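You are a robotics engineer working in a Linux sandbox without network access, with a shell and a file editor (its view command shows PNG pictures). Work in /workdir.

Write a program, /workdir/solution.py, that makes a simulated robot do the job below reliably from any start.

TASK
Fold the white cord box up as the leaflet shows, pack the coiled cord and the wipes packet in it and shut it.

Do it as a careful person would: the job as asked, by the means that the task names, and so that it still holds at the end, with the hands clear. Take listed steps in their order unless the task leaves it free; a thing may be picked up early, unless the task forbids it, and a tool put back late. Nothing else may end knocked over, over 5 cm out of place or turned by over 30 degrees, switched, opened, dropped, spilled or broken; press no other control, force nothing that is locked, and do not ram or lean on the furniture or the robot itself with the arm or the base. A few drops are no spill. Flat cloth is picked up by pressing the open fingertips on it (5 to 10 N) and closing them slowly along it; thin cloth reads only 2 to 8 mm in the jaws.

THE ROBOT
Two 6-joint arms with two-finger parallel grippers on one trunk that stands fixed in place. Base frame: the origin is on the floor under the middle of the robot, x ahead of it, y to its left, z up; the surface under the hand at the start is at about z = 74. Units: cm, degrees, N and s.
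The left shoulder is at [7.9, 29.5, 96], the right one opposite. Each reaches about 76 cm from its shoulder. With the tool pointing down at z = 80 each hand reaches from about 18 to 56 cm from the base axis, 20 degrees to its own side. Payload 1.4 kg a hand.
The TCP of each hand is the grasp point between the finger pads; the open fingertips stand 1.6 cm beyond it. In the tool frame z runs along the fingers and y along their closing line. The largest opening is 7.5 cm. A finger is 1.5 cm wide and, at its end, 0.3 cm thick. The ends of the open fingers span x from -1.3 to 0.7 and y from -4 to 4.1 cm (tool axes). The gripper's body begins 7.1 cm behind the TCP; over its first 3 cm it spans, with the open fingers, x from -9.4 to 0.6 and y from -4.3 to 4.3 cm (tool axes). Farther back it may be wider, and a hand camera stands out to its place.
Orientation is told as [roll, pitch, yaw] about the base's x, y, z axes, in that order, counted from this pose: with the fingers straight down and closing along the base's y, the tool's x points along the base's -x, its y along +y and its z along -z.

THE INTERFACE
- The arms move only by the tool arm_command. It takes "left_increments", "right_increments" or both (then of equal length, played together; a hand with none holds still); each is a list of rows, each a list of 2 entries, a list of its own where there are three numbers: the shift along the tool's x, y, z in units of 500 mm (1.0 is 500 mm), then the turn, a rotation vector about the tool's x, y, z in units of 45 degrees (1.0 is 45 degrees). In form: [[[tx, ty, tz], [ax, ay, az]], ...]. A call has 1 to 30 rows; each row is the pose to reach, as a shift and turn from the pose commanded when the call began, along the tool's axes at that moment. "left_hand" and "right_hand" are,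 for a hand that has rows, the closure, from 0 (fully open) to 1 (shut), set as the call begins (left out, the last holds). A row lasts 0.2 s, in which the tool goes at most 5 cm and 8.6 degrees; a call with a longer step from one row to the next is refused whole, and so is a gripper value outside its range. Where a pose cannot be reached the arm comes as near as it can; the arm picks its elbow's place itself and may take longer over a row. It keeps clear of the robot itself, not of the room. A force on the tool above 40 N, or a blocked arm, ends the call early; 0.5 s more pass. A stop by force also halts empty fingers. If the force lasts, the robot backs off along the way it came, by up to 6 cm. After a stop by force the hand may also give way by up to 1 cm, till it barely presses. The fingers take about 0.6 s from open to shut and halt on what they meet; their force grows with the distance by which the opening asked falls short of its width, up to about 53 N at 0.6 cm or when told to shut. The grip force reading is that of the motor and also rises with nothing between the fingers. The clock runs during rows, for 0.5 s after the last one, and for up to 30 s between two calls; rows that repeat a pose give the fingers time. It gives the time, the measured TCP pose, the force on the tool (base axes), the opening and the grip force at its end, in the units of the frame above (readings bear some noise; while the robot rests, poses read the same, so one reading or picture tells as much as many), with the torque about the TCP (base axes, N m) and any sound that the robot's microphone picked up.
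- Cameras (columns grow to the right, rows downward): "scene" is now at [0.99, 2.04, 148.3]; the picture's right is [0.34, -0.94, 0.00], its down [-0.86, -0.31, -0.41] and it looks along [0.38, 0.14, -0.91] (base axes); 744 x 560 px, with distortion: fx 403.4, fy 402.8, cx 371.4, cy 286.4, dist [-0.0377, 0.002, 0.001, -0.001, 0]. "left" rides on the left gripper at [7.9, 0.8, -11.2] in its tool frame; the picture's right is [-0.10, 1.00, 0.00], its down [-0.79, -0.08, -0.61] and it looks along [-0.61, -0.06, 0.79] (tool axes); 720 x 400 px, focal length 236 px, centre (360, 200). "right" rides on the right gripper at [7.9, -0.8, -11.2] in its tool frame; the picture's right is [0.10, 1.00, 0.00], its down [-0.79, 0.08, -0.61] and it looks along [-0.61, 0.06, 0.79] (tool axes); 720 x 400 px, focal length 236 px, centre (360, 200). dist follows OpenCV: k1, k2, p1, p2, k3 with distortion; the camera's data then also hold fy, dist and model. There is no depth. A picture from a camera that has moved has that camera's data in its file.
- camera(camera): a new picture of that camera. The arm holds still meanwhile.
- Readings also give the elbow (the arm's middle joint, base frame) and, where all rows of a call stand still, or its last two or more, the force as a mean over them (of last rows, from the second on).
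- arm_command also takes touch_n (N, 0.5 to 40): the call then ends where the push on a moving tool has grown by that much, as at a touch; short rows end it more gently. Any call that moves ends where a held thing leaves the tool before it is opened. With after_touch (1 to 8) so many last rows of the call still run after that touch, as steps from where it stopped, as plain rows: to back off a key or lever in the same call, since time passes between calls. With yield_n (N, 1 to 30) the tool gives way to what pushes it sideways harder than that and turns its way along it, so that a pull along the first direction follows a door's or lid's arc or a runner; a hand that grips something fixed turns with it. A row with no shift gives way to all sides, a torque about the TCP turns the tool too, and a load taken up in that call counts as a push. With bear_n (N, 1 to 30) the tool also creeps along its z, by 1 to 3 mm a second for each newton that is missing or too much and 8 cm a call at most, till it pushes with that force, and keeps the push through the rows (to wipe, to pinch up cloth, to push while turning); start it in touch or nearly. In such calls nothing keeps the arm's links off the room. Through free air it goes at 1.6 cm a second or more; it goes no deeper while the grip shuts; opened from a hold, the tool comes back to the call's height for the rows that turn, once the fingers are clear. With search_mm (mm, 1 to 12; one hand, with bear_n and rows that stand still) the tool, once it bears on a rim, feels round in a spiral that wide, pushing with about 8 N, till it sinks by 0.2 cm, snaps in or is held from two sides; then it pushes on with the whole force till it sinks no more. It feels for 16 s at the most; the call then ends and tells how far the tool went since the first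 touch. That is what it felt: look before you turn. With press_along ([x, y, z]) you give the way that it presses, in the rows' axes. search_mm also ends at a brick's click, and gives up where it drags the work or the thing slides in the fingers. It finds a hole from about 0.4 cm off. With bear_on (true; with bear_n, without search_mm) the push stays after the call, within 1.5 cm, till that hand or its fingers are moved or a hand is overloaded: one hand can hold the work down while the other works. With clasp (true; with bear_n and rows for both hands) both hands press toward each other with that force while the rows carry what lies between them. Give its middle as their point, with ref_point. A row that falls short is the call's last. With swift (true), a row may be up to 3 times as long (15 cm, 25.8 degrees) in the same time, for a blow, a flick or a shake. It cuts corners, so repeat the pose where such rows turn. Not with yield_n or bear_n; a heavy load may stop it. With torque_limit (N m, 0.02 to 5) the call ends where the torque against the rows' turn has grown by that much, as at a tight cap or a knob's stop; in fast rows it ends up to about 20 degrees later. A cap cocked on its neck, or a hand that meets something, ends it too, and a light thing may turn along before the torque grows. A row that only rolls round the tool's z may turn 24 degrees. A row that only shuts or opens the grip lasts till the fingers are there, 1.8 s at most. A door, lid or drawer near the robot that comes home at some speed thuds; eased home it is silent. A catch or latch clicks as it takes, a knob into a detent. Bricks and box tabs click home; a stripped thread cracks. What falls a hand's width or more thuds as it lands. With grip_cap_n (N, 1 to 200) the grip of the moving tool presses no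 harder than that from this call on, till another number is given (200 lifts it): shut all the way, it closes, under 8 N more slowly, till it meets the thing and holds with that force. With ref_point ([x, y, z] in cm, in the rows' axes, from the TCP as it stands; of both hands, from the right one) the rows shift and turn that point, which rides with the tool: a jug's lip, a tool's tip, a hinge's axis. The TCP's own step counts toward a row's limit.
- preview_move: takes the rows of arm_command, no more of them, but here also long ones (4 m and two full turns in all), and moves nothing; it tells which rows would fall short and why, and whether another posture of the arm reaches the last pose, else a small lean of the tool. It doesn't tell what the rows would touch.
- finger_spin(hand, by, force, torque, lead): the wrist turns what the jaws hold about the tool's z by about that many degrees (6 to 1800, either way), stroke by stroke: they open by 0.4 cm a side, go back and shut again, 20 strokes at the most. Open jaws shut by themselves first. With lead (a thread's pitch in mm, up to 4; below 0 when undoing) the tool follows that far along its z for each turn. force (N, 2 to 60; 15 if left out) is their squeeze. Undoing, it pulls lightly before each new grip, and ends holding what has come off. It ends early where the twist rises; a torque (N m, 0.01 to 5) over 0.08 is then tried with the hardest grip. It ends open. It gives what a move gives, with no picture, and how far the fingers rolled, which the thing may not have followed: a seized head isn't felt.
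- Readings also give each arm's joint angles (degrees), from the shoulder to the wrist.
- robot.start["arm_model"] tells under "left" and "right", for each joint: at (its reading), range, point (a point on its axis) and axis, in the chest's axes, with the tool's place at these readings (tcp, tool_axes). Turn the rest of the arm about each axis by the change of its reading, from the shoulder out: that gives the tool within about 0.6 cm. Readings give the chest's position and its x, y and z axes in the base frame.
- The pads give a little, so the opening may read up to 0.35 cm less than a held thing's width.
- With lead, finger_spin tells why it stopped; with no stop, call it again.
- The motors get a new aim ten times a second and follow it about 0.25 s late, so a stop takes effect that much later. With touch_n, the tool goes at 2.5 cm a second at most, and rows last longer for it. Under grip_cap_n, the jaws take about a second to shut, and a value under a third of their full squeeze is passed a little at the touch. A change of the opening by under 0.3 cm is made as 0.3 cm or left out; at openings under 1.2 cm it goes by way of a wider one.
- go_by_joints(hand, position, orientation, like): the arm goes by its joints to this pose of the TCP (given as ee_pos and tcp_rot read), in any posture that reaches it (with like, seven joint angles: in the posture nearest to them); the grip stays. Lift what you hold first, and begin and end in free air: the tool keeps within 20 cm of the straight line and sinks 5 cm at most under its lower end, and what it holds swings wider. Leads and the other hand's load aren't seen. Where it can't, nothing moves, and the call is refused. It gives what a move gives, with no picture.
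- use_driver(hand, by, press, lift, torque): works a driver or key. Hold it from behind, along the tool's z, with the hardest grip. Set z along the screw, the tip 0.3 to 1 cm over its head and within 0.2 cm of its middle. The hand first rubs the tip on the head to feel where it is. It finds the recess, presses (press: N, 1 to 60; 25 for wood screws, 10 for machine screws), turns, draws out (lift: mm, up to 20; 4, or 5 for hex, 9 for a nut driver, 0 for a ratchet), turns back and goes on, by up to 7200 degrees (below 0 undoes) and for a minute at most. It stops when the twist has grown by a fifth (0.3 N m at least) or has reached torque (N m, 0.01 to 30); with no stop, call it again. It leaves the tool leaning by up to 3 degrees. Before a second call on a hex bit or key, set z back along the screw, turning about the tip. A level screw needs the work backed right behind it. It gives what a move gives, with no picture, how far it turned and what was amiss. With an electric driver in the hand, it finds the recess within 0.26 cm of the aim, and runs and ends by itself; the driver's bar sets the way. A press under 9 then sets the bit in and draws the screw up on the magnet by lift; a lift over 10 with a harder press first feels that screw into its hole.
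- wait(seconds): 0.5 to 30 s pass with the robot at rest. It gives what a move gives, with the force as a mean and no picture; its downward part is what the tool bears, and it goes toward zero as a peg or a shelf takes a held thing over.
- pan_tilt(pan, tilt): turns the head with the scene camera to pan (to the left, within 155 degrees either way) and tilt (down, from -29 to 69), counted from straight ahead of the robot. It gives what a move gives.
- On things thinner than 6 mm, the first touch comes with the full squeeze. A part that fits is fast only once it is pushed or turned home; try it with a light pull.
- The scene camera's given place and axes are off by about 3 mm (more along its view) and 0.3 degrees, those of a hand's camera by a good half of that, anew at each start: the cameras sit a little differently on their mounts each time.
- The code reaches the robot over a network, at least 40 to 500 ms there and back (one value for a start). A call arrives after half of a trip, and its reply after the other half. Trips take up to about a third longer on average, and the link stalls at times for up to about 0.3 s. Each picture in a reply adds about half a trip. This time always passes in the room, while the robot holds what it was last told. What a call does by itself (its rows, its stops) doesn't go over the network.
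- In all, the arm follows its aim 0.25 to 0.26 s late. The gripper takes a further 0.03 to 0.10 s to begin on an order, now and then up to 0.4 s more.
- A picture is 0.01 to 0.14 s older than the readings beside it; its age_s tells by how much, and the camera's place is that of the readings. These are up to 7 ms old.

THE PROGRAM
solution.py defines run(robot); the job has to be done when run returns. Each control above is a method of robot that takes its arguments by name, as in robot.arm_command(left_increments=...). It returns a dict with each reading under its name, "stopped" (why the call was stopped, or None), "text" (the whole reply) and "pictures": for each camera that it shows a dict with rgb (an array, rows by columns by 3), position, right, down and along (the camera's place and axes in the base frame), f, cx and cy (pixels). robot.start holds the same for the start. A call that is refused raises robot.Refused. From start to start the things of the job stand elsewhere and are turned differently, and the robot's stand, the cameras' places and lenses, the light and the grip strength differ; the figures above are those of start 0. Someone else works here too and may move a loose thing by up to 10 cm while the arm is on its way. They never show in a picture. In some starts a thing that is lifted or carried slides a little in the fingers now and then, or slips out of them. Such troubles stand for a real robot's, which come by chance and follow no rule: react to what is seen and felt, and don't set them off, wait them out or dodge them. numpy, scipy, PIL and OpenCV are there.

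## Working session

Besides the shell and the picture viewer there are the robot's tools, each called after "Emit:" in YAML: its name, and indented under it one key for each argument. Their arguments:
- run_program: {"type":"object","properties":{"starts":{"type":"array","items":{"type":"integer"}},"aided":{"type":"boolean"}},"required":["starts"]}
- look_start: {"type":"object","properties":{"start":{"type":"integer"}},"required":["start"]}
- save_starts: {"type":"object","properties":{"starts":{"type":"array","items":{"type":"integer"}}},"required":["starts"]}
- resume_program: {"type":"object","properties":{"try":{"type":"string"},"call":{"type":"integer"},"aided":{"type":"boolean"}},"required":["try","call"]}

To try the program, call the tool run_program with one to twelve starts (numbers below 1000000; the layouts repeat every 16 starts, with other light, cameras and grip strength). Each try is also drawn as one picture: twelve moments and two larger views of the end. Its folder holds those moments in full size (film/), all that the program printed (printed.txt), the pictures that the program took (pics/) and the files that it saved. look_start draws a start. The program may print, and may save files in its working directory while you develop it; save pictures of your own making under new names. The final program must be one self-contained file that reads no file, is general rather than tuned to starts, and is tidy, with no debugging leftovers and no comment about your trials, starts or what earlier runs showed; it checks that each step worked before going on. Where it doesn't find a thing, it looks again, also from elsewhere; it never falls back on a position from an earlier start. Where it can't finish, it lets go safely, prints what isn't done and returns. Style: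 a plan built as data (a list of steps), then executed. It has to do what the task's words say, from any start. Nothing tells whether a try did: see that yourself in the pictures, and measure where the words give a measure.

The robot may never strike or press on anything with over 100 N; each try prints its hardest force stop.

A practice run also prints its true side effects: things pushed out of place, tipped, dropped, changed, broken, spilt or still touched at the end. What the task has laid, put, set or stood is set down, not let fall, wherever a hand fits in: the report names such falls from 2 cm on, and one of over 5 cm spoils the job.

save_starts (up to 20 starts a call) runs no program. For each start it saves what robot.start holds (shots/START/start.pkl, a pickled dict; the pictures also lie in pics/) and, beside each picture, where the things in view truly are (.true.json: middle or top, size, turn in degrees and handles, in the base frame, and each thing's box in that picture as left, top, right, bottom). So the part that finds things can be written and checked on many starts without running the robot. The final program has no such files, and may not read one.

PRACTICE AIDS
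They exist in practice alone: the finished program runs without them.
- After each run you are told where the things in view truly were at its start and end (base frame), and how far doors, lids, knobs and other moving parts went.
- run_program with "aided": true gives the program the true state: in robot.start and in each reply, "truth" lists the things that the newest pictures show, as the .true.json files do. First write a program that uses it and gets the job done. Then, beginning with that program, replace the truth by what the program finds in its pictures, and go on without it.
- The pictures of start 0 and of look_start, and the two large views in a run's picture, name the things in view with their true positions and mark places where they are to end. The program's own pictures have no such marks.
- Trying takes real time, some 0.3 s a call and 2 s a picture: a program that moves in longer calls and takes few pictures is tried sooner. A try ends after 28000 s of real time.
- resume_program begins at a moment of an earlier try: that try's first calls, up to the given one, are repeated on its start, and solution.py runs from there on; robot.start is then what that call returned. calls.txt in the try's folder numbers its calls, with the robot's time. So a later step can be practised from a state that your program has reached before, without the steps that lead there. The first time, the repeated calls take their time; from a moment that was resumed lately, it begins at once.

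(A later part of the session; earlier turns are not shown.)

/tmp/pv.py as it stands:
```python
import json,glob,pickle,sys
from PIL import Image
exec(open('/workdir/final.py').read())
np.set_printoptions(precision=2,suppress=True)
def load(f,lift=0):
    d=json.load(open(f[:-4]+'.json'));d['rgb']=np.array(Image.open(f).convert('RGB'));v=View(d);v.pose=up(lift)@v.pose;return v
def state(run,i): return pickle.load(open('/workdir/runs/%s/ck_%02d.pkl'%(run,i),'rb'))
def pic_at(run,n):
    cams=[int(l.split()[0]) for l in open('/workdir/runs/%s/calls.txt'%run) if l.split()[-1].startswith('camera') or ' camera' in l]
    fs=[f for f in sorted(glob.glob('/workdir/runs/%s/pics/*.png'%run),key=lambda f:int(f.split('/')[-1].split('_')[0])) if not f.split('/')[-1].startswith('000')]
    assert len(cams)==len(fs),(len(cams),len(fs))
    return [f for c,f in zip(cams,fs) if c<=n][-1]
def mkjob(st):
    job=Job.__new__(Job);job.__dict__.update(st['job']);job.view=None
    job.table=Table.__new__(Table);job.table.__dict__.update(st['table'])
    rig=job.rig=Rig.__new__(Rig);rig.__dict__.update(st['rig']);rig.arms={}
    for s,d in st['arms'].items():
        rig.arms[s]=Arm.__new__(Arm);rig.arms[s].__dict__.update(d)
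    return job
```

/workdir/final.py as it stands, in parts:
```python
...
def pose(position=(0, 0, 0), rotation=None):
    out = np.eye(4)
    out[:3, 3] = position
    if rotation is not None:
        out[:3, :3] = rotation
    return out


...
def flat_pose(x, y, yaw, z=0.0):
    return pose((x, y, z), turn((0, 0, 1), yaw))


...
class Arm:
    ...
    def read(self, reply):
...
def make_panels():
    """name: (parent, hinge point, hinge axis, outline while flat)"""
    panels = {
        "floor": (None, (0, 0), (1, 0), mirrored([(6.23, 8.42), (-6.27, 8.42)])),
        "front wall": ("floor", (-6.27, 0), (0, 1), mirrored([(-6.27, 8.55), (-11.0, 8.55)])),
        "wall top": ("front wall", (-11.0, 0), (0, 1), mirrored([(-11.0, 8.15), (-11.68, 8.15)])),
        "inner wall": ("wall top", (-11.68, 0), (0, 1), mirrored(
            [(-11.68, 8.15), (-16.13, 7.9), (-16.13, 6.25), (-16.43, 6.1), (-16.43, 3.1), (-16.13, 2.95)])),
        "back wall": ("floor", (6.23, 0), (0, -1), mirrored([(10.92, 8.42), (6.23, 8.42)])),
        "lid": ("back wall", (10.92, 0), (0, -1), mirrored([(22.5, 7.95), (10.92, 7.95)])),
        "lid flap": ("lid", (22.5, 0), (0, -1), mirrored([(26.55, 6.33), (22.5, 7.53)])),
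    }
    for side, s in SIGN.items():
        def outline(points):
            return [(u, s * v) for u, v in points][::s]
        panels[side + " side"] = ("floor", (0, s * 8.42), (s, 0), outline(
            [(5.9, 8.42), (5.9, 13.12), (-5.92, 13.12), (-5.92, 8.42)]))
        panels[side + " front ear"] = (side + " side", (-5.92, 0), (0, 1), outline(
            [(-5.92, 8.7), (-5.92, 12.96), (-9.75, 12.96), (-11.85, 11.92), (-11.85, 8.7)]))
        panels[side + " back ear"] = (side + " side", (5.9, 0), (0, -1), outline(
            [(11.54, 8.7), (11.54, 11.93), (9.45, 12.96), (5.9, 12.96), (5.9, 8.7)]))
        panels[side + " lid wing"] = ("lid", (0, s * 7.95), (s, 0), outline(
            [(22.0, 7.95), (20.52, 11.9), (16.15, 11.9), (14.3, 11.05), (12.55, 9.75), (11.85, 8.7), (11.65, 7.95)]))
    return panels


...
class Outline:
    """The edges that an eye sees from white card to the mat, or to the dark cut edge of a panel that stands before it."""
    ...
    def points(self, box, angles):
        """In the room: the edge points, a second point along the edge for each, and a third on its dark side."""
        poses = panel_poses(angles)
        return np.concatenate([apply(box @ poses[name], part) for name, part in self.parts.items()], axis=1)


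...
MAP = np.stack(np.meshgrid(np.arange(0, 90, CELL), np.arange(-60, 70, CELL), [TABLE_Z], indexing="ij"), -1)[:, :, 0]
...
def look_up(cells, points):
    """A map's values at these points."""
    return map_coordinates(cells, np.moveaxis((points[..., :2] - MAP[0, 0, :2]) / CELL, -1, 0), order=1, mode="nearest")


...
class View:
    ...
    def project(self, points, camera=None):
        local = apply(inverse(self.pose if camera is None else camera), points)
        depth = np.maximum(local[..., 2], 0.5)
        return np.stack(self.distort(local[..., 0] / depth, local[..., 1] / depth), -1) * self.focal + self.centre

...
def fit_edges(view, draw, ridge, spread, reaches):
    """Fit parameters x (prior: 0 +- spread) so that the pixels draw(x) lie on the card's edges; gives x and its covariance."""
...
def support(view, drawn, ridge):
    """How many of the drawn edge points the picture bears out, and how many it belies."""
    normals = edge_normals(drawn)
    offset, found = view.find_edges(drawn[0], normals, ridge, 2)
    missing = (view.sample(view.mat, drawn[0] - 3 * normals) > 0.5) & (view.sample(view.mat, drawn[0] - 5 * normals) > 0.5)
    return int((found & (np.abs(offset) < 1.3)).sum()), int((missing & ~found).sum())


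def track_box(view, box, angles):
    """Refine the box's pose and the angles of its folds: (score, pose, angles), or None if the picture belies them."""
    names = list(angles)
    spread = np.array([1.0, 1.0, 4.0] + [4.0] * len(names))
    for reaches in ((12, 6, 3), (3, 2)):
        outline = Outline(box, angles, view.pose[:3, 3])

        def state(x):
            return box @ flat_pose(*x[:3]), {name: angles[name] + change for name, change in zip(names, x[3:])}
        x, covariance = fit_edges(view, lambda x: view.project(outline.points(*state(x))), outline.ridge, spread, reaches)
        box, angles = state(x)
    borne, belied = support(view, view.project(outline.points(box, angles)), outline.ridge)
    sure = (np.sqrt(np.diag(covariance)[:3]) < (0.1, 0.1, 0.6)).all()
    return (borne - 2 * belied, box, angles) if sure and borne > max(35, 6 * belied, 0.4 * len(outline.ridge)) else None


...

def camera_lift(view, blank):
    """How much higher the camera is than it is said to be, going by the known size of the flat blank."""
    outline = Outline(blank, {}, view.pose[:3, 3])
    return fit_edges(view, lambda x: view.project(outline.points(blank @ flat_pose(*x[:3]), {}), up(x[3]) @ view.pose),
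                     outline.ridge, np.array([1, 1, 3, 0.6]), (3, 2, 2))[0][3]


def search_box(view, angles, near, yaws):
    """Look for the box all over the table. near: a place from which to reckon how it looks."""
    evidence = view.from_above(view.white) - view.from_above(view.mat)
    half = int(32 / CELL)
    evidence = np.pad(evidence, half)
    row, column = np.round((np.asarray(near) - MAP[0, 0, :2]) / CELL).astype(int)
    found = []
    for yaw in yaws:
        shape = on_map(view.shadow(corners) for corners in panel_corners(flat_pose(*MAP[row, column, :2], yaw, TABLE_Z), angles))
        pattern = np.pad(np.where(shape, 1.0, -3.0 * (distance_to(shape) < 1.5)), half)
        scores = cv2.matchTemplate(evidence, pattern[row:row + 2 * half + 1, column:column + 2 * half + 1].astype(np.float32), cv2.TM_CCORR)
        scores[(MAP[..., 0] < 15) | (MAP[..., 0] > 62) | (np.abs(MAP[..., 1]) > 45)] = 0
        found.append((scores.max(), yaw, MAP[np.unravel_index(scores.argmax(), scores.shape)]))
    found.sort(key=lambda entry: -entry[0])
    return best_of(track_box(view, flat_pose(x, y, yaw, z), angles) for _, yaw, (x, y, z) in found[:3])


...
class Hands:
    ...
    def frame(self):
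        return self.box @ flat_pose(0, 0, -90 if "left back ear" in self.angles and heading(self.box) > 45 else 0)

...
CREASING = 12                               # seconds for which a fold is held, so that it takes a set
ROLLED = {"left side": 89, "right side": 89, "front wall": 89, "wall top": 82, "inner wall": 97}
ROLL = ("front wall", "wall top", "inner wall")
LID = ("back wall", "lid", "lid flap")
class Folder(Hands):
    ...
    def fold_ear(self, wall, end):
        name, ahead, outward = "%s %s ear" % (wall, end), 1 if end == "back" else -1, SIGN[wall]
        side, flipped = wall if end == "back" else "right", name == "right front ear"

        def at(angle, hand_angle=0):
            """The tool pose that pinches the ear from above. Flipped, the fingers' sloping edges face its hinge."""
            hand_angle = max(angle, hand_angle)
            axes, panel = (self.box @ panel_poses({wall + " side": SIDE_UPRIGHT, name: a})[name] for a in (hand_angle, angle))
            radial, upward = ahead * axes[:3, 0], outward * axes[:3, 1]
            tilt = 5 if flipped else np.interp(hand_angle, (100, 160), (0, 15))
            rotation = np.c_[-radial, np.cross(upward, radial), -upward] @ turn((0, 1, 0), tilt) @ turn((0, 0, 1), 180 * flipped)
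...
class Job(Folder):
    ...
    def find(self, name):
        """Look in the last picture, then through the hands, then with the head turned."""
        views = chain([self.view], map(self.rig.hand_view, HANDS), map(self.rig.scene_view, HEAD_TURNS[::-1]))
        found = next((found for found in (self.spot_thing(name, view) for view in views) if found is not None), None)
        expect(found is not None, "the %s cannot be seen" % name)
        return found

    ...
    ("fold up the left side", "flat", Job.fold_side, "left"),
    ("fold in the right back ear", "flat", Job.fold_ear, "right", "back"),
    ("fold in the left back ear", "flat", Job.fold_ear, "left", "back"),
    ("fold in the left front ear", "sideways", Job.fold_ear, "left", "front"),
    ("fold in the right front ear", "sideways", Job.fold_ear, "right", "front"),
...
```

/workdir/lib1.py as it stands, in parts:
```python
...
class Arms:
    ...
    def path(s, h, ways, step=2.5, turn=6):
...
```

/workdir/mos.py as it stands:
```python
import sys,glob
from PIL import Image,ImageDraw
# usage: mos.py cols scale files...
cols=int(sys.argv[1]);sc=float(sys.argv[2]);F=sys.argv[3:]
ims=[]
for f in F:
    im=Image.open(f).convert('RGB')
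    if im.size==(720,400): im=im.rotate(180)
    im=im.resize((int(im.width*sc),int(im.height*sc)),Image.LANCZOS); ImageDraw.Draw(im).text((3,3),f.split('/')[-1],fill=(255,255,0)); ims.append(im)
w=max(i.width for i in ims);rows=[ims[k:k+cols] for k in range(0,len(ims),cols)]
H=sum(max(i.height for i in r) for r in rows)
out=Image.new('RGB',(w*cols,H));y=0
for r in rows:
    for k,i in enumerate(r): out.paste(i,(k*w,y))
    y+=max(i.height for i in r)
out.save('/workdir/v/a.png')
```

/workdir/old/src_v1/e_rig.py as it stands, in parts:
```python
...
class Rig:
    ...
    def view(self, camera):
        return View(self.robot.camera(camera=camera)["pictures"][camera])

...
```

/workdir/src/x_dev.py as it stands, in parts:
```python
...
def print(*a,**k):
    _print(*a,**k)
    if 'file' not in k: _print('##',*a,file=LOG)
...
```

View /workdir/v/a.png

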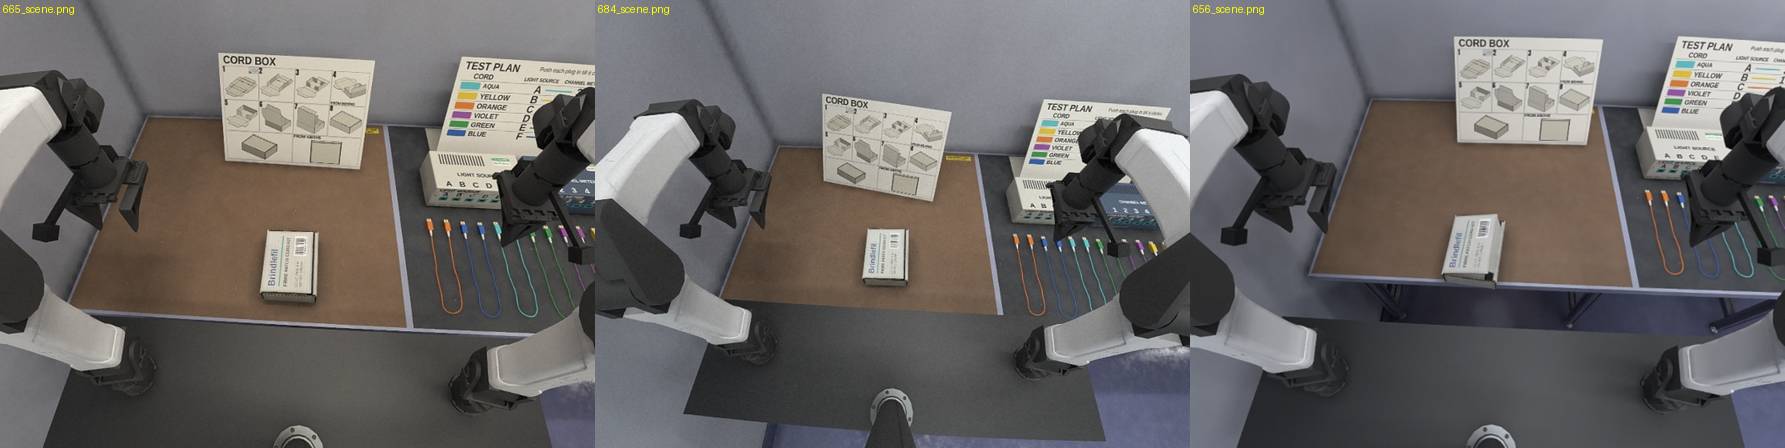

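```bash
cd /workdir; cat > /tmp/e1.py <<'Q'
import sys; sys.path.insert(0,'/workdir'); from sub import sub
sub('d_see.py','''def track_box(view, box, angles):
    """Refine the box's pose and the angles of its folds: (score, pose, angles), or None if the picture belies them."""
    names = list(angles)
''','''def track_box(view, box, angles, locked=()):
    """Refine the box's pose and the angles of its loose folds: (score, pose, angles), or None if the picture belies them."""
    names = [name for name in angles if name not in locked]
''')
sub('d_see.py','''            return box @ flat_pose(*x[:3]), {name: angles[name] + change for name, change in zip(names, x[3:])}''',
'''            return box @ flat_pose(*x[:3]), {**angles, **{name: angles[name] + change for name, change in zip(names, x[3:])}}''')
sub('d_see.py','''def search_box(view, angles, near, yaws):''','''def search_box(view, angles, near, yaws, locked=()):''')
sub('d_see.py','''flat_pose(x, y, yaw, z), angles) for _, yaw''','''flat_pose(x, y, yaw, z), angles, locked) for _, yaw''')
Q
python3 /tmp/e1.py; cat src/[a-i]_*.py > final.py
cat > /tmp/t1.py <<'Q'
exec(open('/tmp/pv.py').read())
import re,os
TRAY={"left side": 89, "right side": 89, "front wall": 89, "wall top": 82, "inner wall": 97,"left front ear":90,"right front ear":90,"left back ear":90,"right back ear":90}
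for run in sorted(glob.glob('/workdir/runs/07[0-8]_*')):
    run=run.split('/')[-1]
    if not os.path.exists('/workdir/runs/%s/ck_19.pkl'%run): continue
    st=state(run,19);L=open('/workdir/runs/%s/log.txt'%run).read().split('==== step 19',1)
    if len(L)<2: continue
    lines=L[1].split('\n')
    calls=[l.split() for l in open('/workdir/runs/%s/calls.txt'%run)]
    fs=sorted(glob.glob('/workdir/runs/%s/pics/*scene.png'%run),key=lambda f:int(f.split('/')[-1].split('_')[0]))
    print(run,[l[l.find('||'):][:60] for l in lines if ' LOC' in l][2:], 'box',st['job']['box'][:2,3])
    n0=int(pic_at(run,st['n']+4).split('/')[-1].split('_')[0])
    for f in fs:
        if int(f.split('/')[-1].split('_')[0])<=n0: continue
        v=load(f,st['rig']['camera_lift'])
        out=[]
        for g in ((88, 93, 86), (87, 87, 90), (86, 81, 93),(85,76,90)):
            ang={**st['job']['angles'],**TRAY,**dict(zip(LID,g))}
            box=st['job']['box'];names=[n for n in ang if n not in TRAY]
            spread = np.array([1.0, 1.0, 4.0] + [4.0] * len(names));angles=ang;view=v
            for reaches in ((12, 6, 3), (3, 2)):
                outline = Outline(box, angles, view.pose[:3, 3])
                def st_(x): return box @ flat_pose(*x[:3]), {**angles, **{name: angles[name] + change for name, change in zip(names, x[3:])}}
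                x, cov = fit_edges(view, lambda x: view.project(outline.points(*st_(x))), outline.ridge, spread, reaches)
                box, angles = st_(x)
            b,bl=support(view, view.project(outline.points(box, angles)), outline.ridge)
            out.append('%d/%d/%d s%.2f,%.2f (%.1f %.1f) B%.0f D%.0f'%(b,bl,len(outline.ridge),*np.sqrt(np.diag(cov)[:2]),*box[:2,3],angles['back wall'],angles['lid']))
        print('   ',f.split('/')[-1][:3],' | '.join(out))
Q
python3 /tmp/t1.py 2>&1 | cut -c1-250
```

```text
073_start21 ['|| T81 B87 D90 Lw90 | 33.3 3.7 74.1 y90.0 t0 C(36.1 3.8 75.1', '|| B88 D95 Lw90 | 33.3 3.7 74.1 y90.0 t0 C(36.1 3.8 75.1 y-1'] box [33.74  3.76]
    699 111/3/194 s0.02,0.02 (34.1 3.7) B85 D95 | 100/3/182 s0.02,0.02 (34.1 3.7) B85 D96 | 100/3/181 s0.02,0.02 (34.1 3.7) B85 D96 | 100/3/180 s0.02,0.02 (34.1 3.7) B85 D96
    710 112/1/188 s0.02,0.02 (34.0 3.7) B86 D98 | 102/2/178 s0.02,0.02 (34.0 3.7) B86 D98 | 102/2/177 s0.02,0.02 (34.0 3.7) B86 D98 | 102/2/176 s0.02,0.02 (34.0 3.7) B86 D98
073_start22 ['|| Ls89 Rs89 Rf90 Lb90 Rb88 F89 T83 I96 Lw90 Rw89 P52 | 38.4', '|| Ls89 Rs89 Rf90 Lb90 Rb88 F89 T83 I96 B38 Lw90 P52 | 38.4 '] box [38.7   7.59]
    646 76/2/176 s0.02,0.03 (38.8 7.5) B94 D93 | 91/2/194 s0.02,0.03 (38.8 7.5) B94 D83 | 90/2/190 s0.02,0.03 (38.8 7.5) B94 D83 | 117/2/225 s0.02,0.03 (38.8 7.5) B103 D74
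    648 75/2/177 s0.02,0.03 (38.8 7.5) B93 D93 | 87/2/193 s0.02,0.03 (38.8 7.5) B93 D83 | 86/2/193 s0.02,0.03 (38.8 7.5) B93 D83 | 114/2/224 s0.02,0.03 (38.8 7.5) B103 D75
073_start46 ['|| Ls89 F89 T83 B87 D90 Lw90 C(36.5 4.6 75.1 y-13 t0) W(28.8', '|| Ls89 Rs89 T83 B87 D93 Lw90 C(36.5 4.6 75.1 y-13 t0) W(28.'] box [33.74  4.25]
    676 125/2/198 s0.02,0.03 (34.0 4.1) B85 D94 | 113/2/186 s0.02,0.03 (34.0 4.1) B85 D96 | 111/3/187 s0.02,0.03 (34.0 4.1) B85 D96 | 113/2/187 s0.02,0.03 (34.0 4.1) B85 D96
    688 109/2/197 s0.02,0.02 (34.0 4.1) B85 D97 | 98/2/187 s0.02,0.02 (34.0 4.1) B85 D98 | 98/2/187 s0.02,0.02 (34.0 4.1) B85 D98 | 98/1/186 s0.02,0.02 (34.0 4.1) B85 D98
078_start32 ['|| Ls89 F89 T82 B87 D89 Lw89 C(37.2 3.7 75.1 y159 t0) W(29.5', '|| Ls89 F89 T82 B87 D89 Lw89 C(37.2 3.7 75.1 y159 t0) W(29.5'] box [34.04  3.63]
    684 127/2/195 s0.02,0.03 (34.4 3.6) B85 D94 | 115/2/182 s0.02,0.03 (34.4 3.6) B85 D95 | 115/2/180 s0.02,0.03 (34.4 3.6) B85 D95 | 119/2/183 s0.02,0.03 (34.4 3.6) B85 D93
    688 130/1/196 s0.02,0.03 (34.3 3.6) B85 D94 | 117/1/182 s0.02,0.03 (34.4 3.6) B85 D95 | 117/1/181 s0.02,0.03 (34.4 3.6) B85 D95 | 121/1/184 s0.02,0.03 (34.4 3.6) B85 D93
078_start33 ['|| Ls89 Rs89 F90 T81 I98 B87 D92 Lw88 Rw88 C(36.6 4.2 75.1 y', '|| Ls90 Rs90 F90 T81 B88 D95 Lw88 Rw88 C(36.6 4.1 75.1 y-10 '] box [34.01  3.66]
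    699 108/1/193 s0.02,0.02 (34.3 3.7) B85 D97 | 98/1/183 s0.02,0.02 (34.3 3.7) B85 D97 | 98/1/182 s0.02,0.02 (34.3 3.7) B85 D97 | 98/1/180 s0.02,0.02 (34.3 3.7) B85 D97
    702 107/3/183 s0.02,0.02 (34.3 3.7) B85 D97 | 96/3/172 s0.02,0.02 (34.3 3.7) B85 D97 | 96/3/172 s0.02,0.02 (34.3 3.7) B85 D97 | 96/3/172 s0.02,0.02 (34.3 3.7) B85 D96
    722 109/0/191 s0.02,0.02 (34.2 3.7) B85 D98 | 99/0/182 s0.02,0.02 (34.2 3.7) B85 D98 | 99/0/181 s0.02,0.02 (34.2 3.7) B85 D98 | 99/0/180 s0.02,0.02 (34.2 3.7) B85 D98
078_start34 ['|| Ls90 T84 B87 D89 Lw88 Rw88 C(37.0 4.7 75.1 y168 t0) W(28.', '|| Ls90 T84 B88 D95 Lw88 C(37.0 4.7 75.1 y168 t0) W(28.9 3.6'] box [33.74  4.03]
    664 121/3/201 s0.02,0.03 (34.1 4.0) B85 D94 | 107/3/187 s0.02,0.02 (34.2 4.0) B85 D95 | 106/3/186 s0.02,0.02 (34.2 4.0) B85 D95 | 104/3/186 s0.02,0.02 (34.2 4.0) B85 D95
    683 112/1/198 s0.02,0.02 (34.0 4.0) B85 D98 | 100/2/187 s0.02,0.02 (34.0 4.0) B85 D98 | 100/1/186 s0.02,0.02 (34.0 4.0) B85 D97 | 100/1/184 s0.02,0.02 (34.0 4.0) B85 D97
078_start35 ['|| Ls89 T82 B87 D90 Lw89 Rw88 C(36.9 4.3 75.1 y161 t0) W(28.', '|| Ls90 T82 B88 D95 Lw89 C(36.9 4.3 75.1 y161 t0) W(28.7 3.4'] box [33.81  3.51]
    665 116/4/200 s0.02,0.03 (34.2 3.5) B85 D95 | 102/6/188 s0.02,0.02 (34.2 3.5) B85 D97 | 101/4/186 s0.02,0.02 (34.2 3.5) B85 D97 | 100/5/185 s0.02,0.02 (34.2 3.5) B85 D96
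    668 118/7/188 s0.02,0.03 (34.2 3.6) B85 D95 | 101/6/173 s0.02,0.03 (34.3 3.6) B85 D96 | 101/6/173 s0.02,0.03 (34.3 3.6) B85 D95 | 101/6/173 s0.02,0.03 (34.3 3.6) B85 D95
    671 117/7/204 s0.02,0.02 (34.1 3.5) B85 D96 | 103/6/191 s0.02,0.02 (34.2 3.5) B85 D97 | 102/5/190 s0.02,0.02 (34.2 3.5) B85 D96 | 102/4/189 s0.02,0.02 (34.2 3.5) B85 D96
    677 123/5/201 s0.02,0.03 (34.2 3.5) B85 D95 | 110/6/188 s0.02,0.03 (34.2 3.5) B85 D96 | 110/4/186 s0.02,0.03 (34.2 3.5) B85 D96 | 109/4/185 s0.02,0.03 (34.2 3.5) B85 D95
    680 117/4/187 s0.02,0.03 (34.2 3.6) B85 D95 | 101/4/173 s0.02,0.02 (34.3 3.6) B85 D96 | 101/4/173 s0.02,0.02 (34.3 3.6) B85 D95 | 101/4/173 s0.02,0.02 (34.3 3.6) B85 D95
    683 121/5/204 s0.02,0.03 (34.1 3.5) B85 D95 | 103/6/190 s0.02,0.02 (34.1 3.5) B85 D96 | 103/5/189 s0.02,0.02 (34.1 3.5) B85 D96 | 103/5/189 s0.02,0.02 (34.1 3.5) B85 D96
    689 117/8/202 s0.02,0.02 (34.2 3.5) B85 D95 | 104/8/189 s0.02,0.02 (34.2 3.5) B85 D97 | 100/7/185 s0.02,0.02 (34.3 3.5) B85 D96 | 100/7/185 s0.02,0.02 (34.3 3.5) B85 D95
    692 115/5/186 s0.02,0.03 (34.3 3.5) B85 D95 | 102/5/173 s0.02,0.03 (34.3 3.5) B85 D96 | 102/5/173 s0.02,0.03 (34.3 3.5) B85 D95 | 102/4/172 s0.02,0.03 (34.3 3.5) B85 D95
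    695 119/5/205 s0.02,0.03 (34.1 3.5) B85 D95 | 103/5/190 s0.02,0.02 (34.1 3.5) B85 D96 | 103/4/189 s0.02,0.02 (34.1 3.5) B85 D96 | 103/4/189 s0.02,0.02 (34.1 3.5) B85 D96
    701 122/5/202 s0.02,0.03 (34.2 3.5) B85 D95 | 104/5/188 s0.02,0.02 (34.2 3.5) B85 D96 | 102/5/185 s0.02,0.02 (34.2 3.5) B85 D95 | 102/5/185 s0.02,0.02 (34.2 3.5) B85 D95
    704 117/4/187 s0.02,0.03 (34.2 3.5) B85 D95 | 101/6/173 s0.02,0.02 (34.3 3.5) B85 D96 | 101/6/173 s0.02,0.02 (34.3 3.5) B85 D95 | 101/6/173 s0.02,0.02 (34.3 3.5) B85 D95
    718 113/3/199 s0.02,0.02 (34.1 3.5) B85 D99 | 101/3/186 s0.02,0.02 (34.1 3.5) B85 D99 | 101/3/186 s0.02,0.02 (34.1 3.5) B85 D99 | 101/2/185 s0.02,0.02 (34.1 3.5) B85 D98
078_start36 ['|| Ls89 Rs89 F89 T83 B87 D92 Lw89 Rw88 C(36.1 3.7 75.1 y-14 ', '|| Ls90 F89 T83 B87 D95 Lw89 Rw88 C(36.1 3.7 75.1 y-14 t0) W'] box [33.77  3.67]
    640 113/2/199 s0.02,0.03 (34.1 3.8) B85 D96 | 99/2/186 s0.02,0.02 (34.1 3.8) B85 D96 | 99/2/186 s0.02,0.02 (34.1 3.8) B85 D95 | 99/1/184 s0.02,0.02 (34.1 3.8) B85 D95
    654 111/0/194 s0.02,0.02 (34.0 3.8) B86 D98 | 100/0/183 s0.02,0.02 (34.0 3.8) B86 D97 | 100/0/182 s0.02,0.02 (34.0 3.8) B86 D97 | 100/0/181 s0.02,0.02 (34.0 3.8) B86 D97
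078_start38 ['|| Ls89 Rs89 F89 T91 B85 D76 Lw89 P90 | 37.4 5.6 74.1 y84.1 ', '|| Ls90 Rs90 F89 T95 B85 D76 Lw89 P90 | 37.4 5.4 74.2 y84.3 ', '|| Ls90 Rs90 F89 T95 B85 D76 Lw89 P90 | 37.4 5.4 74.2 y84.3 ', '|| Ls90 Rs90 F89 T95 B85 D76 Lw89 P90 | 37.4
    656 101/3/196 s0.02,0.04 (38.2 5.0) B83 D86 | 109/1/197 s0.02,0.03 (37.6 5.0) B83 D79 | 110/1/197 s0.02,0.03 (37.6 5.0) B83 D79 | 109/1/197 s0.02,0.03 (37.6 5.0) B83 D78
    680 100/3/196 s0.02,0.04 (38.2 4.8) B83 D86 | 112/2/197 s0.02,0.03 (37.6 4.9) B83 D79 | 112/2/199 s0.02,0.03 (37.6 4.9) B83 D79 | 113/2/198 s0.02,0.03 (37.6 4.9) B83 D79
    684 101/3/196 s0.02,0.04 (38.2 4.8) B83 D86 | 112/2/197 s0.02,0.03 (37.6 4.9) B83 D79 | 113/2/199 s0.02,0.03 (37.6 4.9) B83 D79 | 116/2/198 s0.02,0.03 (37.6 4.9) B83 D79
    708 102/4/197 s0.02,0.04 (38.1 4.7) B83 D85 | 116/2/198 s0.02,0.03 (37.6 4.7) B83 D79 | 116/2/198 s0.02,0.03 (37.6 4.7) B83 D78 | 115/2/198 s0.02,0.03 (37.6 4.7) B83 D79
    712 103/4/197 s0.02,0.04 (38.1 4.7) B83 D85 | 115/2/198 s0.02,0.03 (37.6 4.7) B83 D79 | 114/2/198 s0.02,0.03 (37.6 4.7) B83 D79 | 114/2/198 s0.02,0.03 (37.6 4.7) B83 D79
    738 105/3/198 s0.02,0.04 (38.1 4.5) B83 D85 | 115/1/199 s0.02,0.03 (37.6 4.6) B83 D79 | 115/1/199 s0.02,0.03 (37.6 4.6) B83 D79 | 115/1/199 s0.02,0.03 (37.6 4.6) B83 D79
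    742 105/3/198 s0.02,0.04 (38.1 4.5) B83 D85 | 114/1/199 s0.02,0.03 (37.6 4.6) B83 D79 | 114/1/199 s0.02,0.03 (37.6 4.6) B83 D79 | 114/1/199 s0.02,0.03 (37.6 4.6) B83 D79
    765 105/3/198 s0.02,0.04 (38.1 4.4) B83 D85 | 114/1/199 s0.02,0.03 (37.6 4.5) B83 D79 | 113/1/199 s0.02,0.03 (37.6 4.5) B84 D79 | 115/1/199 s0.02,0.03 (37.6 4.5) B84 D79
078_start43 ['|| Ls89 F89 T82 B87 D91 Lw88 Rw88 C(37.1 3.5 75.1 y-16 t0) W', '|| Ls90 T82 B87 D95 Lw88 C(37.1 3.5 75.1 y-16 t0) W(29.3 2.8'] box [33.94  3.46]
    664 107/3/195 s0.02,0.02 (34.3 3.6) B85 D95 | 97/3/185 s0.02,0.02 (34.3 3.6) B85 D96 | 97/2/184 s0.02,0.02 (34.3 3.6) B85 D96 | 97/2/184 s0.02,0.02 (34.3 3.6) B85 D96
    667 108/6/186 s0.02,0.02 (34.3 3.5) B85 D95 | 95/7/173 s0.02,0.02 (34.4 3.5) B85 D96 | 95/6/172 s0.02,0.02 (34.4 3.5) B85 D96 | 95/6/172 s0.02,0.02 (34.3 3.5) B85 D95
    692 111/0/195 s0.02,0.02 (34.2 3.6) B85 D98 | 100/0/184 s0.02,0.02 (34.2 3.6) B85 D99 | 100/0/183 s0.02,0.02 (34.2 3.6) B85 D98 | 100/0/182 s0.02,0.02 (34.2 3.6) B85 D98
```

```bash
cd /workdir; for s in 37 41 40; do echo "--- $s"; grep -n "THING\|##\|==== step\|pick_up\|put_down" runs/078_start$s/log.txt | grep -v "==== step [0-9] \|pick_up.*settle" | awk 'length>0' | cut -c1-210 | grep -n "THING\|##\|====" | cut -d: -f3- | tail -22; done
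```

```text
--- 37
##   at call 426  | 33.4 0.4 74.1 y0.0 t0
==== step 12 raise the back wall and the lid call 426 t 996
427 THING wipes None ||  33.4 0.4 74.1 y0.0 t0 C(47.3 40.3 74.8 y75 t0) W(51.6 -21.8 74.8 y-1 t0)
429 THING wipes 51.1 -20.3 y0 ||  33.4 0.4 74.1 y0.0 t0 C(47.3 40.3 74.8 y75 t0) W(51.6 -21.8 74.8 y-1 t0)
442 THING wipes None ||  43.5 -8.0 74.2 y96.4 t0 C(47.3 40.3 74.8 y75 t0) W(51.6 -21.8 74.8 y-1 t0)
444 THING wipes None ||  43.5 -8.0 74.2 y96.4 t0 C(47.3 40.3 74.8 y75 t0) W(51.6 -21.8 74.8 y-1 t0)
446 THING wipes None ||  43.5 -8.0 74.2 y96.4 t0 C(47.3 40.3 74.8 y75 t0) W(51.6 -21.8 74.8 y-1 t0)
449 THING wipes None ||  43.5 -8.0 74.2 y96.4 t0 C(47.3 40.3 74.8 y75 t0) W(51.6 -21.8 74.8 y-1 t0)
452 THING wipes None ||  43.5 -8.0 74.2 y96.4 t0 C(47.3 40.3 74.8 y75 t0) W(51.6 -21.8 74.8 y-1 t0)
455 THING wipes None ||  43.5 -8.0 74.2 y96.4 t0 C(47.3 40.3 74.8 y75 t0) W(51.6 -21.8 74.8 y-1 t0)
## Could not raise the back wall and the lid: the wipes cannot be seen.
##   at call 458 F89 T82 I97 | 43.5 -8.0 74.2 y96.4 t0
==== step 12 raise the back wall and the lid call 458 t 1038
459 THING wipes None ||  43.5 -8.0 74.2 y96.4 t0 C(47.3 40.3 74.8 y75 t0) W(51.6 -21.8 74.8 y-1 t0)
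461 THING wipes None ||  43.5 -8.0 74.2 y96.4 t0 C(47.3 40.3 74.8 y75 t0) W(51.6 -21.8 74.8 y-1 t0)
463 THING wipes None ||  43.5 -8.0 74.2 y96.4 t0 C(47.3 40.3 74.8 y75 t0) W(51.6 -21.8 74.8 y-1 t0)
466 THING wipes None ||  43.5 -8.0 74.2 y96.4 t0 C(47.3 40.3 74.8 y75 t0) W(51.6 -21.8 74.8 y-1 t0)
469 THING wipes None ||  43.5 -8.0 74.2 y96.4 t0 C(47.3 40.3 74.8 y75 t0) W(51.6 -21.8 74.8 y-1 t0)
472 THING wipes None ||  43.5 -8.0 74.2 y96.4 t0 C(47.3 40.3 74.8 y75 t0) W(51.6 -21.8 74.8 y-1 t0)
## Could not raise the back wall and the lid: the wipes cannot be seen.
##   at call 475 F89 T82 I97 | 43.5 -8.0 74.2 y96.4 t0
## calls 475 F89 T82 I97 | 43.5 -8.0 74.2 y96.4 t0 C(47.3 40.3 74.8 y75 t0) W(51.6 -21.8 74.8 y-1 t0) [(380, 'click, click')]
--- 41
420 THING wipes 51.1 -20.5 y-5 ||  34.1 -0.3 74.2 y0.0 t0 C(48.3 39.8 74.8 y-117 t0) W(51.8 -21.9 74.8 y-1 t0)
435 THING wipes None ||  43.6 -7.9 74.1 y97.2 t0 C(48.3 39.8 74.8 y-117 t0) W(51.8 -21.9 74.8 y-1 t0)
437 THING wipes 50.4 -18.8 y6 ||  43.6 -7.9 74.1 y97.2 t0 C(48.3 39.8 74.8 y-117 t0) W(51.8 -21.9 74.8 y-1 t0)
441 THING wipes None ||  43.6 -7.9 74.1 y97.1 t0 C(48.3 39.8 74.8 y-117 t0) W(51.8 -21.9 74.8 y-1 t0)
## Could not raise the back wall and the lid: the wipes no longer lie there.
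##   at call 446 F89 T82 I97 | 43.6 -7.9 74.1 y97.2 t0
==== step 12 raise the back wall and the lid call 446 t 1069
447 THING wipes None ||  43.6 -7.9 74.1 y97.2 t0 C(48.3 39.8 74.8 y-117 t0) W(51.8 -21.9 74.8 y-1 t0)
449 THING wipes 50.4 -18.9 y-2 ||  43.6 -7.9 74.1 y97.2 t0 C(48.3 39.8 74.8 y-117 t0) W(51.8 -21.9 74.8 y-1 t0)
453 THING wipes None ||  43.6 -7.9 74.1 y97.1 t0 C(48.3 39.8 74.8 y-117 t0) W(51.8 -21.9 74.8 y-1 t0)
## Could not raise the back wall and the lid: the wipes no longer lie there.
##   at call 458 F89 T82 I97 | 43.6 -7.9 74.1 y97.2 t0
==== step 12 raise the back wall and the lid call 458 t 1082
459 THING wipes None ||  43.6 -7.9 74.1 y97.2 t0 C(48.3 39.8 74.8 y-117 t0) W(51.8 -21.9 74.8 y-1 t0)
461 THING wipes 50.9 -19.9 y-0 ||  43.6 -7.9 74.1 y97.2 t0 C(48.3 39.8 74.8 y-117 t0) W(51.8 -21.9 74.8 y-1 t0)
==== step 13 fold the lid's right wing call 485 t 1156
486 THING wipes None ||  43.4 -8.2 74.1 y97.4 t0 C(48.3 39.8 74.8 y-117 t0) W(51.8 -21.9 74.8 y-1 t0)
488 THING wipes 50.5 -18.7 y-6 ||  43.4 -8.2 74.1 y97.4 t0 C(48.3 39.8 74.8 y-117 t0) W(51.8 -21.9 74.8 y-1 t0)
492 THING wipes None ||  43.4 -8.2 74.1 y97.1 t0 C(48.3 39.8 74.8 y-117 t0) W(51.8 -21.9 74.8 y-1 t0)
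## Could not fold the lid's right wing: the wipes no longer lie there.
##   at call 497 F89 T82 I97 | 43.4 -8.2 74.1 y97.4 t0
## calls 497 F89 T82 I97 | 43.4 -8.2 74.1 y97.4 t0 C(48.3 39.8 74.8 y-117 t0) W(51.8 -21.9 74.8 y-1 t0) [(392, 'click, click')]
--- 40
486 THING wipes 51.2 -20.4 y-5 ||  43.2 -8.2 74.1 y96.4 t0 C(46.7 41.0 74.8 y78 t0) W(51.5 -21.6 74.8 y0 t0)
==== step 15 fold the lid's flap call 514 t 1397
515 THING wipes None ||  43.0 -8.0 74.1 y98.2 t0 C(46.7 41.0 74.8 y78 t0) W(51.5 -21.6 74.8 y0 t0)
517 THING wipes 50.8 -19.6 y-3 ||  43.0 -8.0 74.1 y98.2 t0 C(46.7 41.0 74.8 y78 t0) W(51.5 -21.6 74.8 y0 t0)
## Could not fold the lid's flap: the left arm cannot reach [40.5 10.2 85.6].
##   at call 534 Ls89 F90 T81 I98 Lw91 P-3 | 43.0 -8.0 74.1 y98.2 t0
==== step 15 fold the lid's flap call 534 t 1431
535 THING wipes None ||  43.0 -8.0 74.1 y98.3 t0 C(46.7 41.0 74.8 y78 t0) W(51.5 -21.6 74.8 y0 t0)
537 THING wipes 50.8 -19.4 y2 ||  43.0 -8.0 74.1 y98.3 t0 C(46.7 41.0 74.8 y78 t0) W(51.5 -21.6 74.8 y0 t0)
## Could not fold the lid's flap: the left arm cannot reach [40.5 10.1 85.6].
##   at call 554 Ls89 F90 T81 I98 Lw91 P-3 | 42.9 -8.0 74.1 y98.5 t0
==== step 15 fold the lid's flap call 554 t 1464
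555 THING wipes None ||  42.9 -8.0 74.1 y99.2 t0 C(46.7 41.0 74.8 y78 t0) W(51.5 -21.6 74.8 y0 t0)
557 THING wipes 51.0 -20.0 y-3 ||  42.9 -8.0 74.1 y99.2 t0 C(46.7 41.0 74.8 y78 t0) W(51.5 -21.6 74.8 y0 t0)
## Could not fold the lid's flap: the left arm cannot reach [40.4 10.1 85.6].
##   at call 573 Ls89 F90 T81 I98 Lw91 P-3 | 42.9 -8.0 74.1 y98.8 t0
==== step 15 fold the lid's flap call 573 t 1496
574 THING wipes None ||  42.9 -8.0 74.1 y99.3 t0 C(46.7 41.0 74.8 y78 t0) W(51.5 -21.6 74.8 y0 t0)
576 THING wipes 50.8 -19.6 y-1 ||  42.9 -8.0 74.1 y99.3 t0 C(46.7 41.0 74.8 y78 t0) W(51.5 -21.6 74.8 y0 t0)
## Could not fold the lid's flap: the left arm cannot reach [40.4 10.1 85.6].
##   at call 595 Ls89 F90 T81 I98 Lw91 P-3 | 42.9 -8.0 74.1 y98.5 t0
## calls 595 Ls89 F90 T81 I98 Lw91 P-3 | 42.9 -8.0 74.1 y98.5 t0 C(46.7 41.0 74.8 y78 t0) W(51.5 -21.6 74.8 y0 t0) [(388, 'click, click')]
```

```bash
cd /workdir; cat > /tmp/t2.py <<'Q'
exec(open('/tmp/pv.py').read())
fs=[pic_at('078_start37',427),pic_at('078_start37',429),pic_at('078_start37',442),pic_at('078_start41',435),pic_at('078_start41',437),pic_at('078_start41',441)]
print(' '.join(fs))
for r in ('078_start37','078_start41','078_start40'):
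    st=state(r,1);print(r,{k:v for k,v in st['table'].items() if k!='cells'},look_up(st['table']['cells'].astype(float),np.array([[51.6,y,0] for y in range(-26,-16)])))
Q
python3 /tmp/t2.py > /tmp/o.txt; cat /tmp/o.txt; python3 mos.py 3 0.8 $(head -1 /tmp/o.txt)
```

```text
/workdir/runs/078_start37/pics/463_scene.png /workdir/runs/078_start37/pics/465_left.png /workdir/runs/078_start37/pics/478_scene.png /workdir/runs/078_start41/pics/473_scene.png /workdir/runs/078_start41/pics/475_left.png /workdir/runs/078_start41/pics/479_right.png
078_start37 {'near': np.float64(19.6), 'right': np.float64(-18.400000000000148), 'far': np.float64(64.8)} [0. 0. 0. 0. 0. 0. 0. 1. 1. 1.]
078_start41 {'near': np.float64(18.8), 'right': np.float64(-18.00000000000015), 'far': np.float64(63.2)} [0. 0. 0. 0. 0. 0. 0. 1. 1. 1.]
078_start40 {'near': np.float64(20.0), 'right': np.float64(-18.800000000000146), 'far': np.float64(63.2)} [0. 0. 0. 0. 0. 0. 1. 1. 1. 1.]
```

View /workdir/v/a.png

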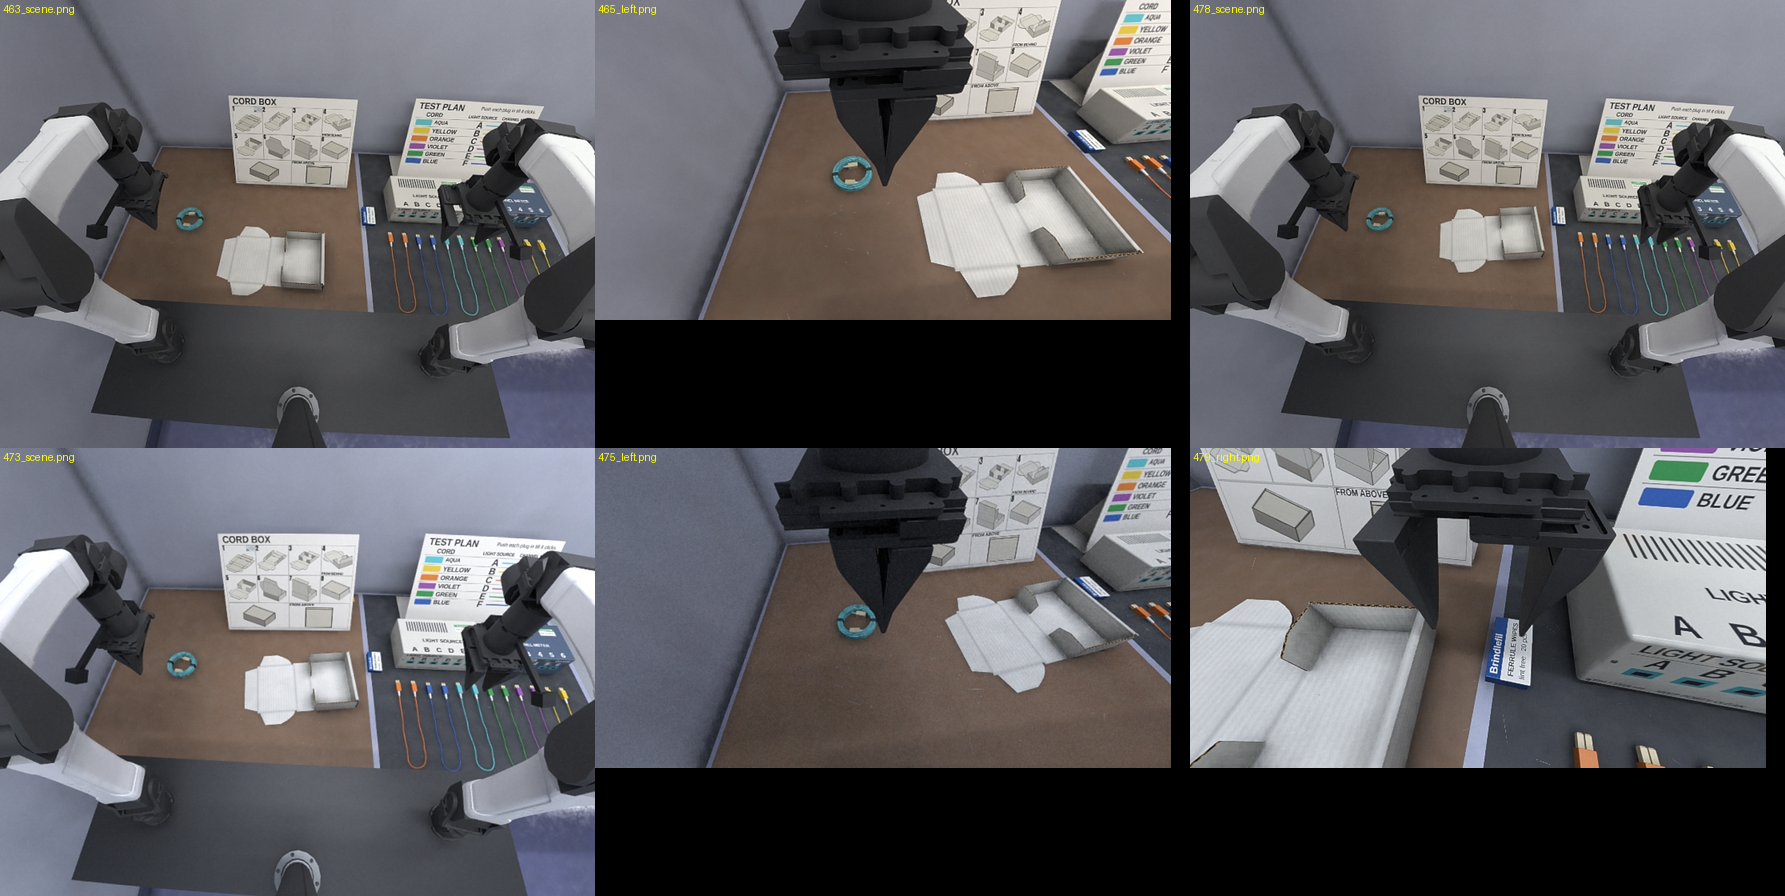

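```bash
cd /workdir; cat > /tmp/t3.py <<'Q'
exec(open('/tmp/pv.py').read())
for s in range(16):
    t=json.load(open('/workdir/shots/%d/pics/000_scene.true.json'%s))
    t=t if isinstance(t,list) else t.get('things',t)
    d={x['name']:x for x in t}
    o=''
    for n in ('white cord box','coiled cord','wipes packet'):
        if n in d: o+=' %s(%.0f %.0f y%.0f)'%(n[:2],*d[n]['centre'][:2],d[n]['yaw'])
    rs=[r for r in glob.glob('/workdir/runs/07*_start*') if int(r.split('start')[1])%16==s and glob.glob(r+'/ck_01.pkl')]
    if rs:
        tb=state(rs[-1].split('/')[-1],1)['table'];o+=' near %.0f right %.1f far %.0f left %.0f'%(tb['near'],tb['right'],tb['far'],MAP[tb['cells']][:,1].max())
    oth=[(x['name'][:14],np.round(x['centre'][:2]).tolist()) for x in t if 'centre' in x and not x['name'].startswith(('white cord','coiled','wipes')) and x['centre'][1]>-36]
    print(s,o,oth)
Q
python3 /tmp/t3.py | cut -c1-330; for r in runs/078_start*; do echo $r $(grep "==== end 11" $r/log.txt | tail -1 | grep -o "C(.*") "|" $(grep "==== end 14" $r/log.txt | tail -1 | grep -o "C(.*"); done
```

```text
0  wh(41 10 y-25) co(23 23 y-84) wi(30 -12 y-50) near 19 right -28.4 far 58 left 54 []
1  wh(40 -8 y-82) co(55 22 y104) wi(40 -32 y-30) near 26 right -33.2 far 73 left 49 []
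2  wh(29 -2 y-56) co(34 26 y-40) wi(49 -14 y-96) near 20 right -28.4 far 64 left 54 []
3  wh(38 0 y-83) co(38 36 y-126) wi(40 -21 y-157) near 21 right -23.6 far 68 left 58 []
4  wh(38 5 y-91) co(48 26 y103) wi(33 -21 y142) near 21 right -27.6 far 69 left 54 []
5  wh(33 7 y-84) co(30 31 y142) wi(37 -19 y-38) near 20 right -18.4 far 65 left 64 []
6  wh(44 -0 y-84) co(49 23 y-87) wi(49 -22 y90) near 32 right -33.6 far 78 left 48 []
7  wh(38 4 y-90) co(32 31 y-27) wi(41 -20 y-118) near 21 right -23.6 far 69 left 58 []
8  wh(31 12 y-97) co(28 36 y48) wi(31 -13 y-6) near 20 right -18.8 far 63 left 63 []
9  wh(29 16 y-108) co(49 33 y-151) wi(22 -16 y-30) near 21 right -18.4 far 66 left 64 []
10  wh(36 -3 y-107) co(43 20 y-80) wi(39 -27 y-45) near 20 right -33.6 far 63 left 48 []
11  wh(30 -7 y-79) co(47 17 y171) wi(26 -30 y140) near 20 right -33.2 far 64 left 49 []
12  wh(33 5 y-98) co(43 23 y98) wi(35 -22 y41) near 21 right -22.8 far 69 left 59 []
13  wh(34 -0 y-86) co(42 29 y-109) wi(37 -26 y27) []
14  wh(28 5 y-97) co(42 26 y137) wi(34 -16 y-133) near 20 right -23.6 far 64 left 58 []
15  wh(34 4 y-108) co(44 28 y-123) wi(33 -24 y44) near 22 right -28.4 far 69 left 53 []
runs/078_start32 | C(48.1 44.5 74.8 y-100 t0) W(52.4 -21.9 74.8 y0 t0)
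runs/078_start33 | C(46.7 41.3 74.8 y81 t0) W(53.1 -26.8 74.8 y0 t0)
runs/078_start34 | C(47.2 41.0 74.8 y-105 t0) W(53.0 -22.0 74.8 y180 t0)
runs/078_start35 | C(47.0 41.2 74.8 y-109 t0) W(52.9 -18.5 74.8 y180 t0)
runs/078_start36 | C(46.9 40.1 74.8 y70 t0) W(52.4 -22.5 74.8 y-180 t0)
runs/078_start37 |
runs/078_start38 | C(46.9 41.0 74.8 y-106 t0) W(54.4 -24.4 74.8 y0 t0)
runs/078_start39 |
runs/078_start40 | C(46.7 41.0 74.8 y78 t0) W(51.5 -21.6 74.8 y0 t0)
runs/078_start41 |
runs/078_start42 |
runs/078_start43 | C(47.3 41.3 74.8 y73 t0) W(53.4 -22.4 74.8 y179 t0)
```

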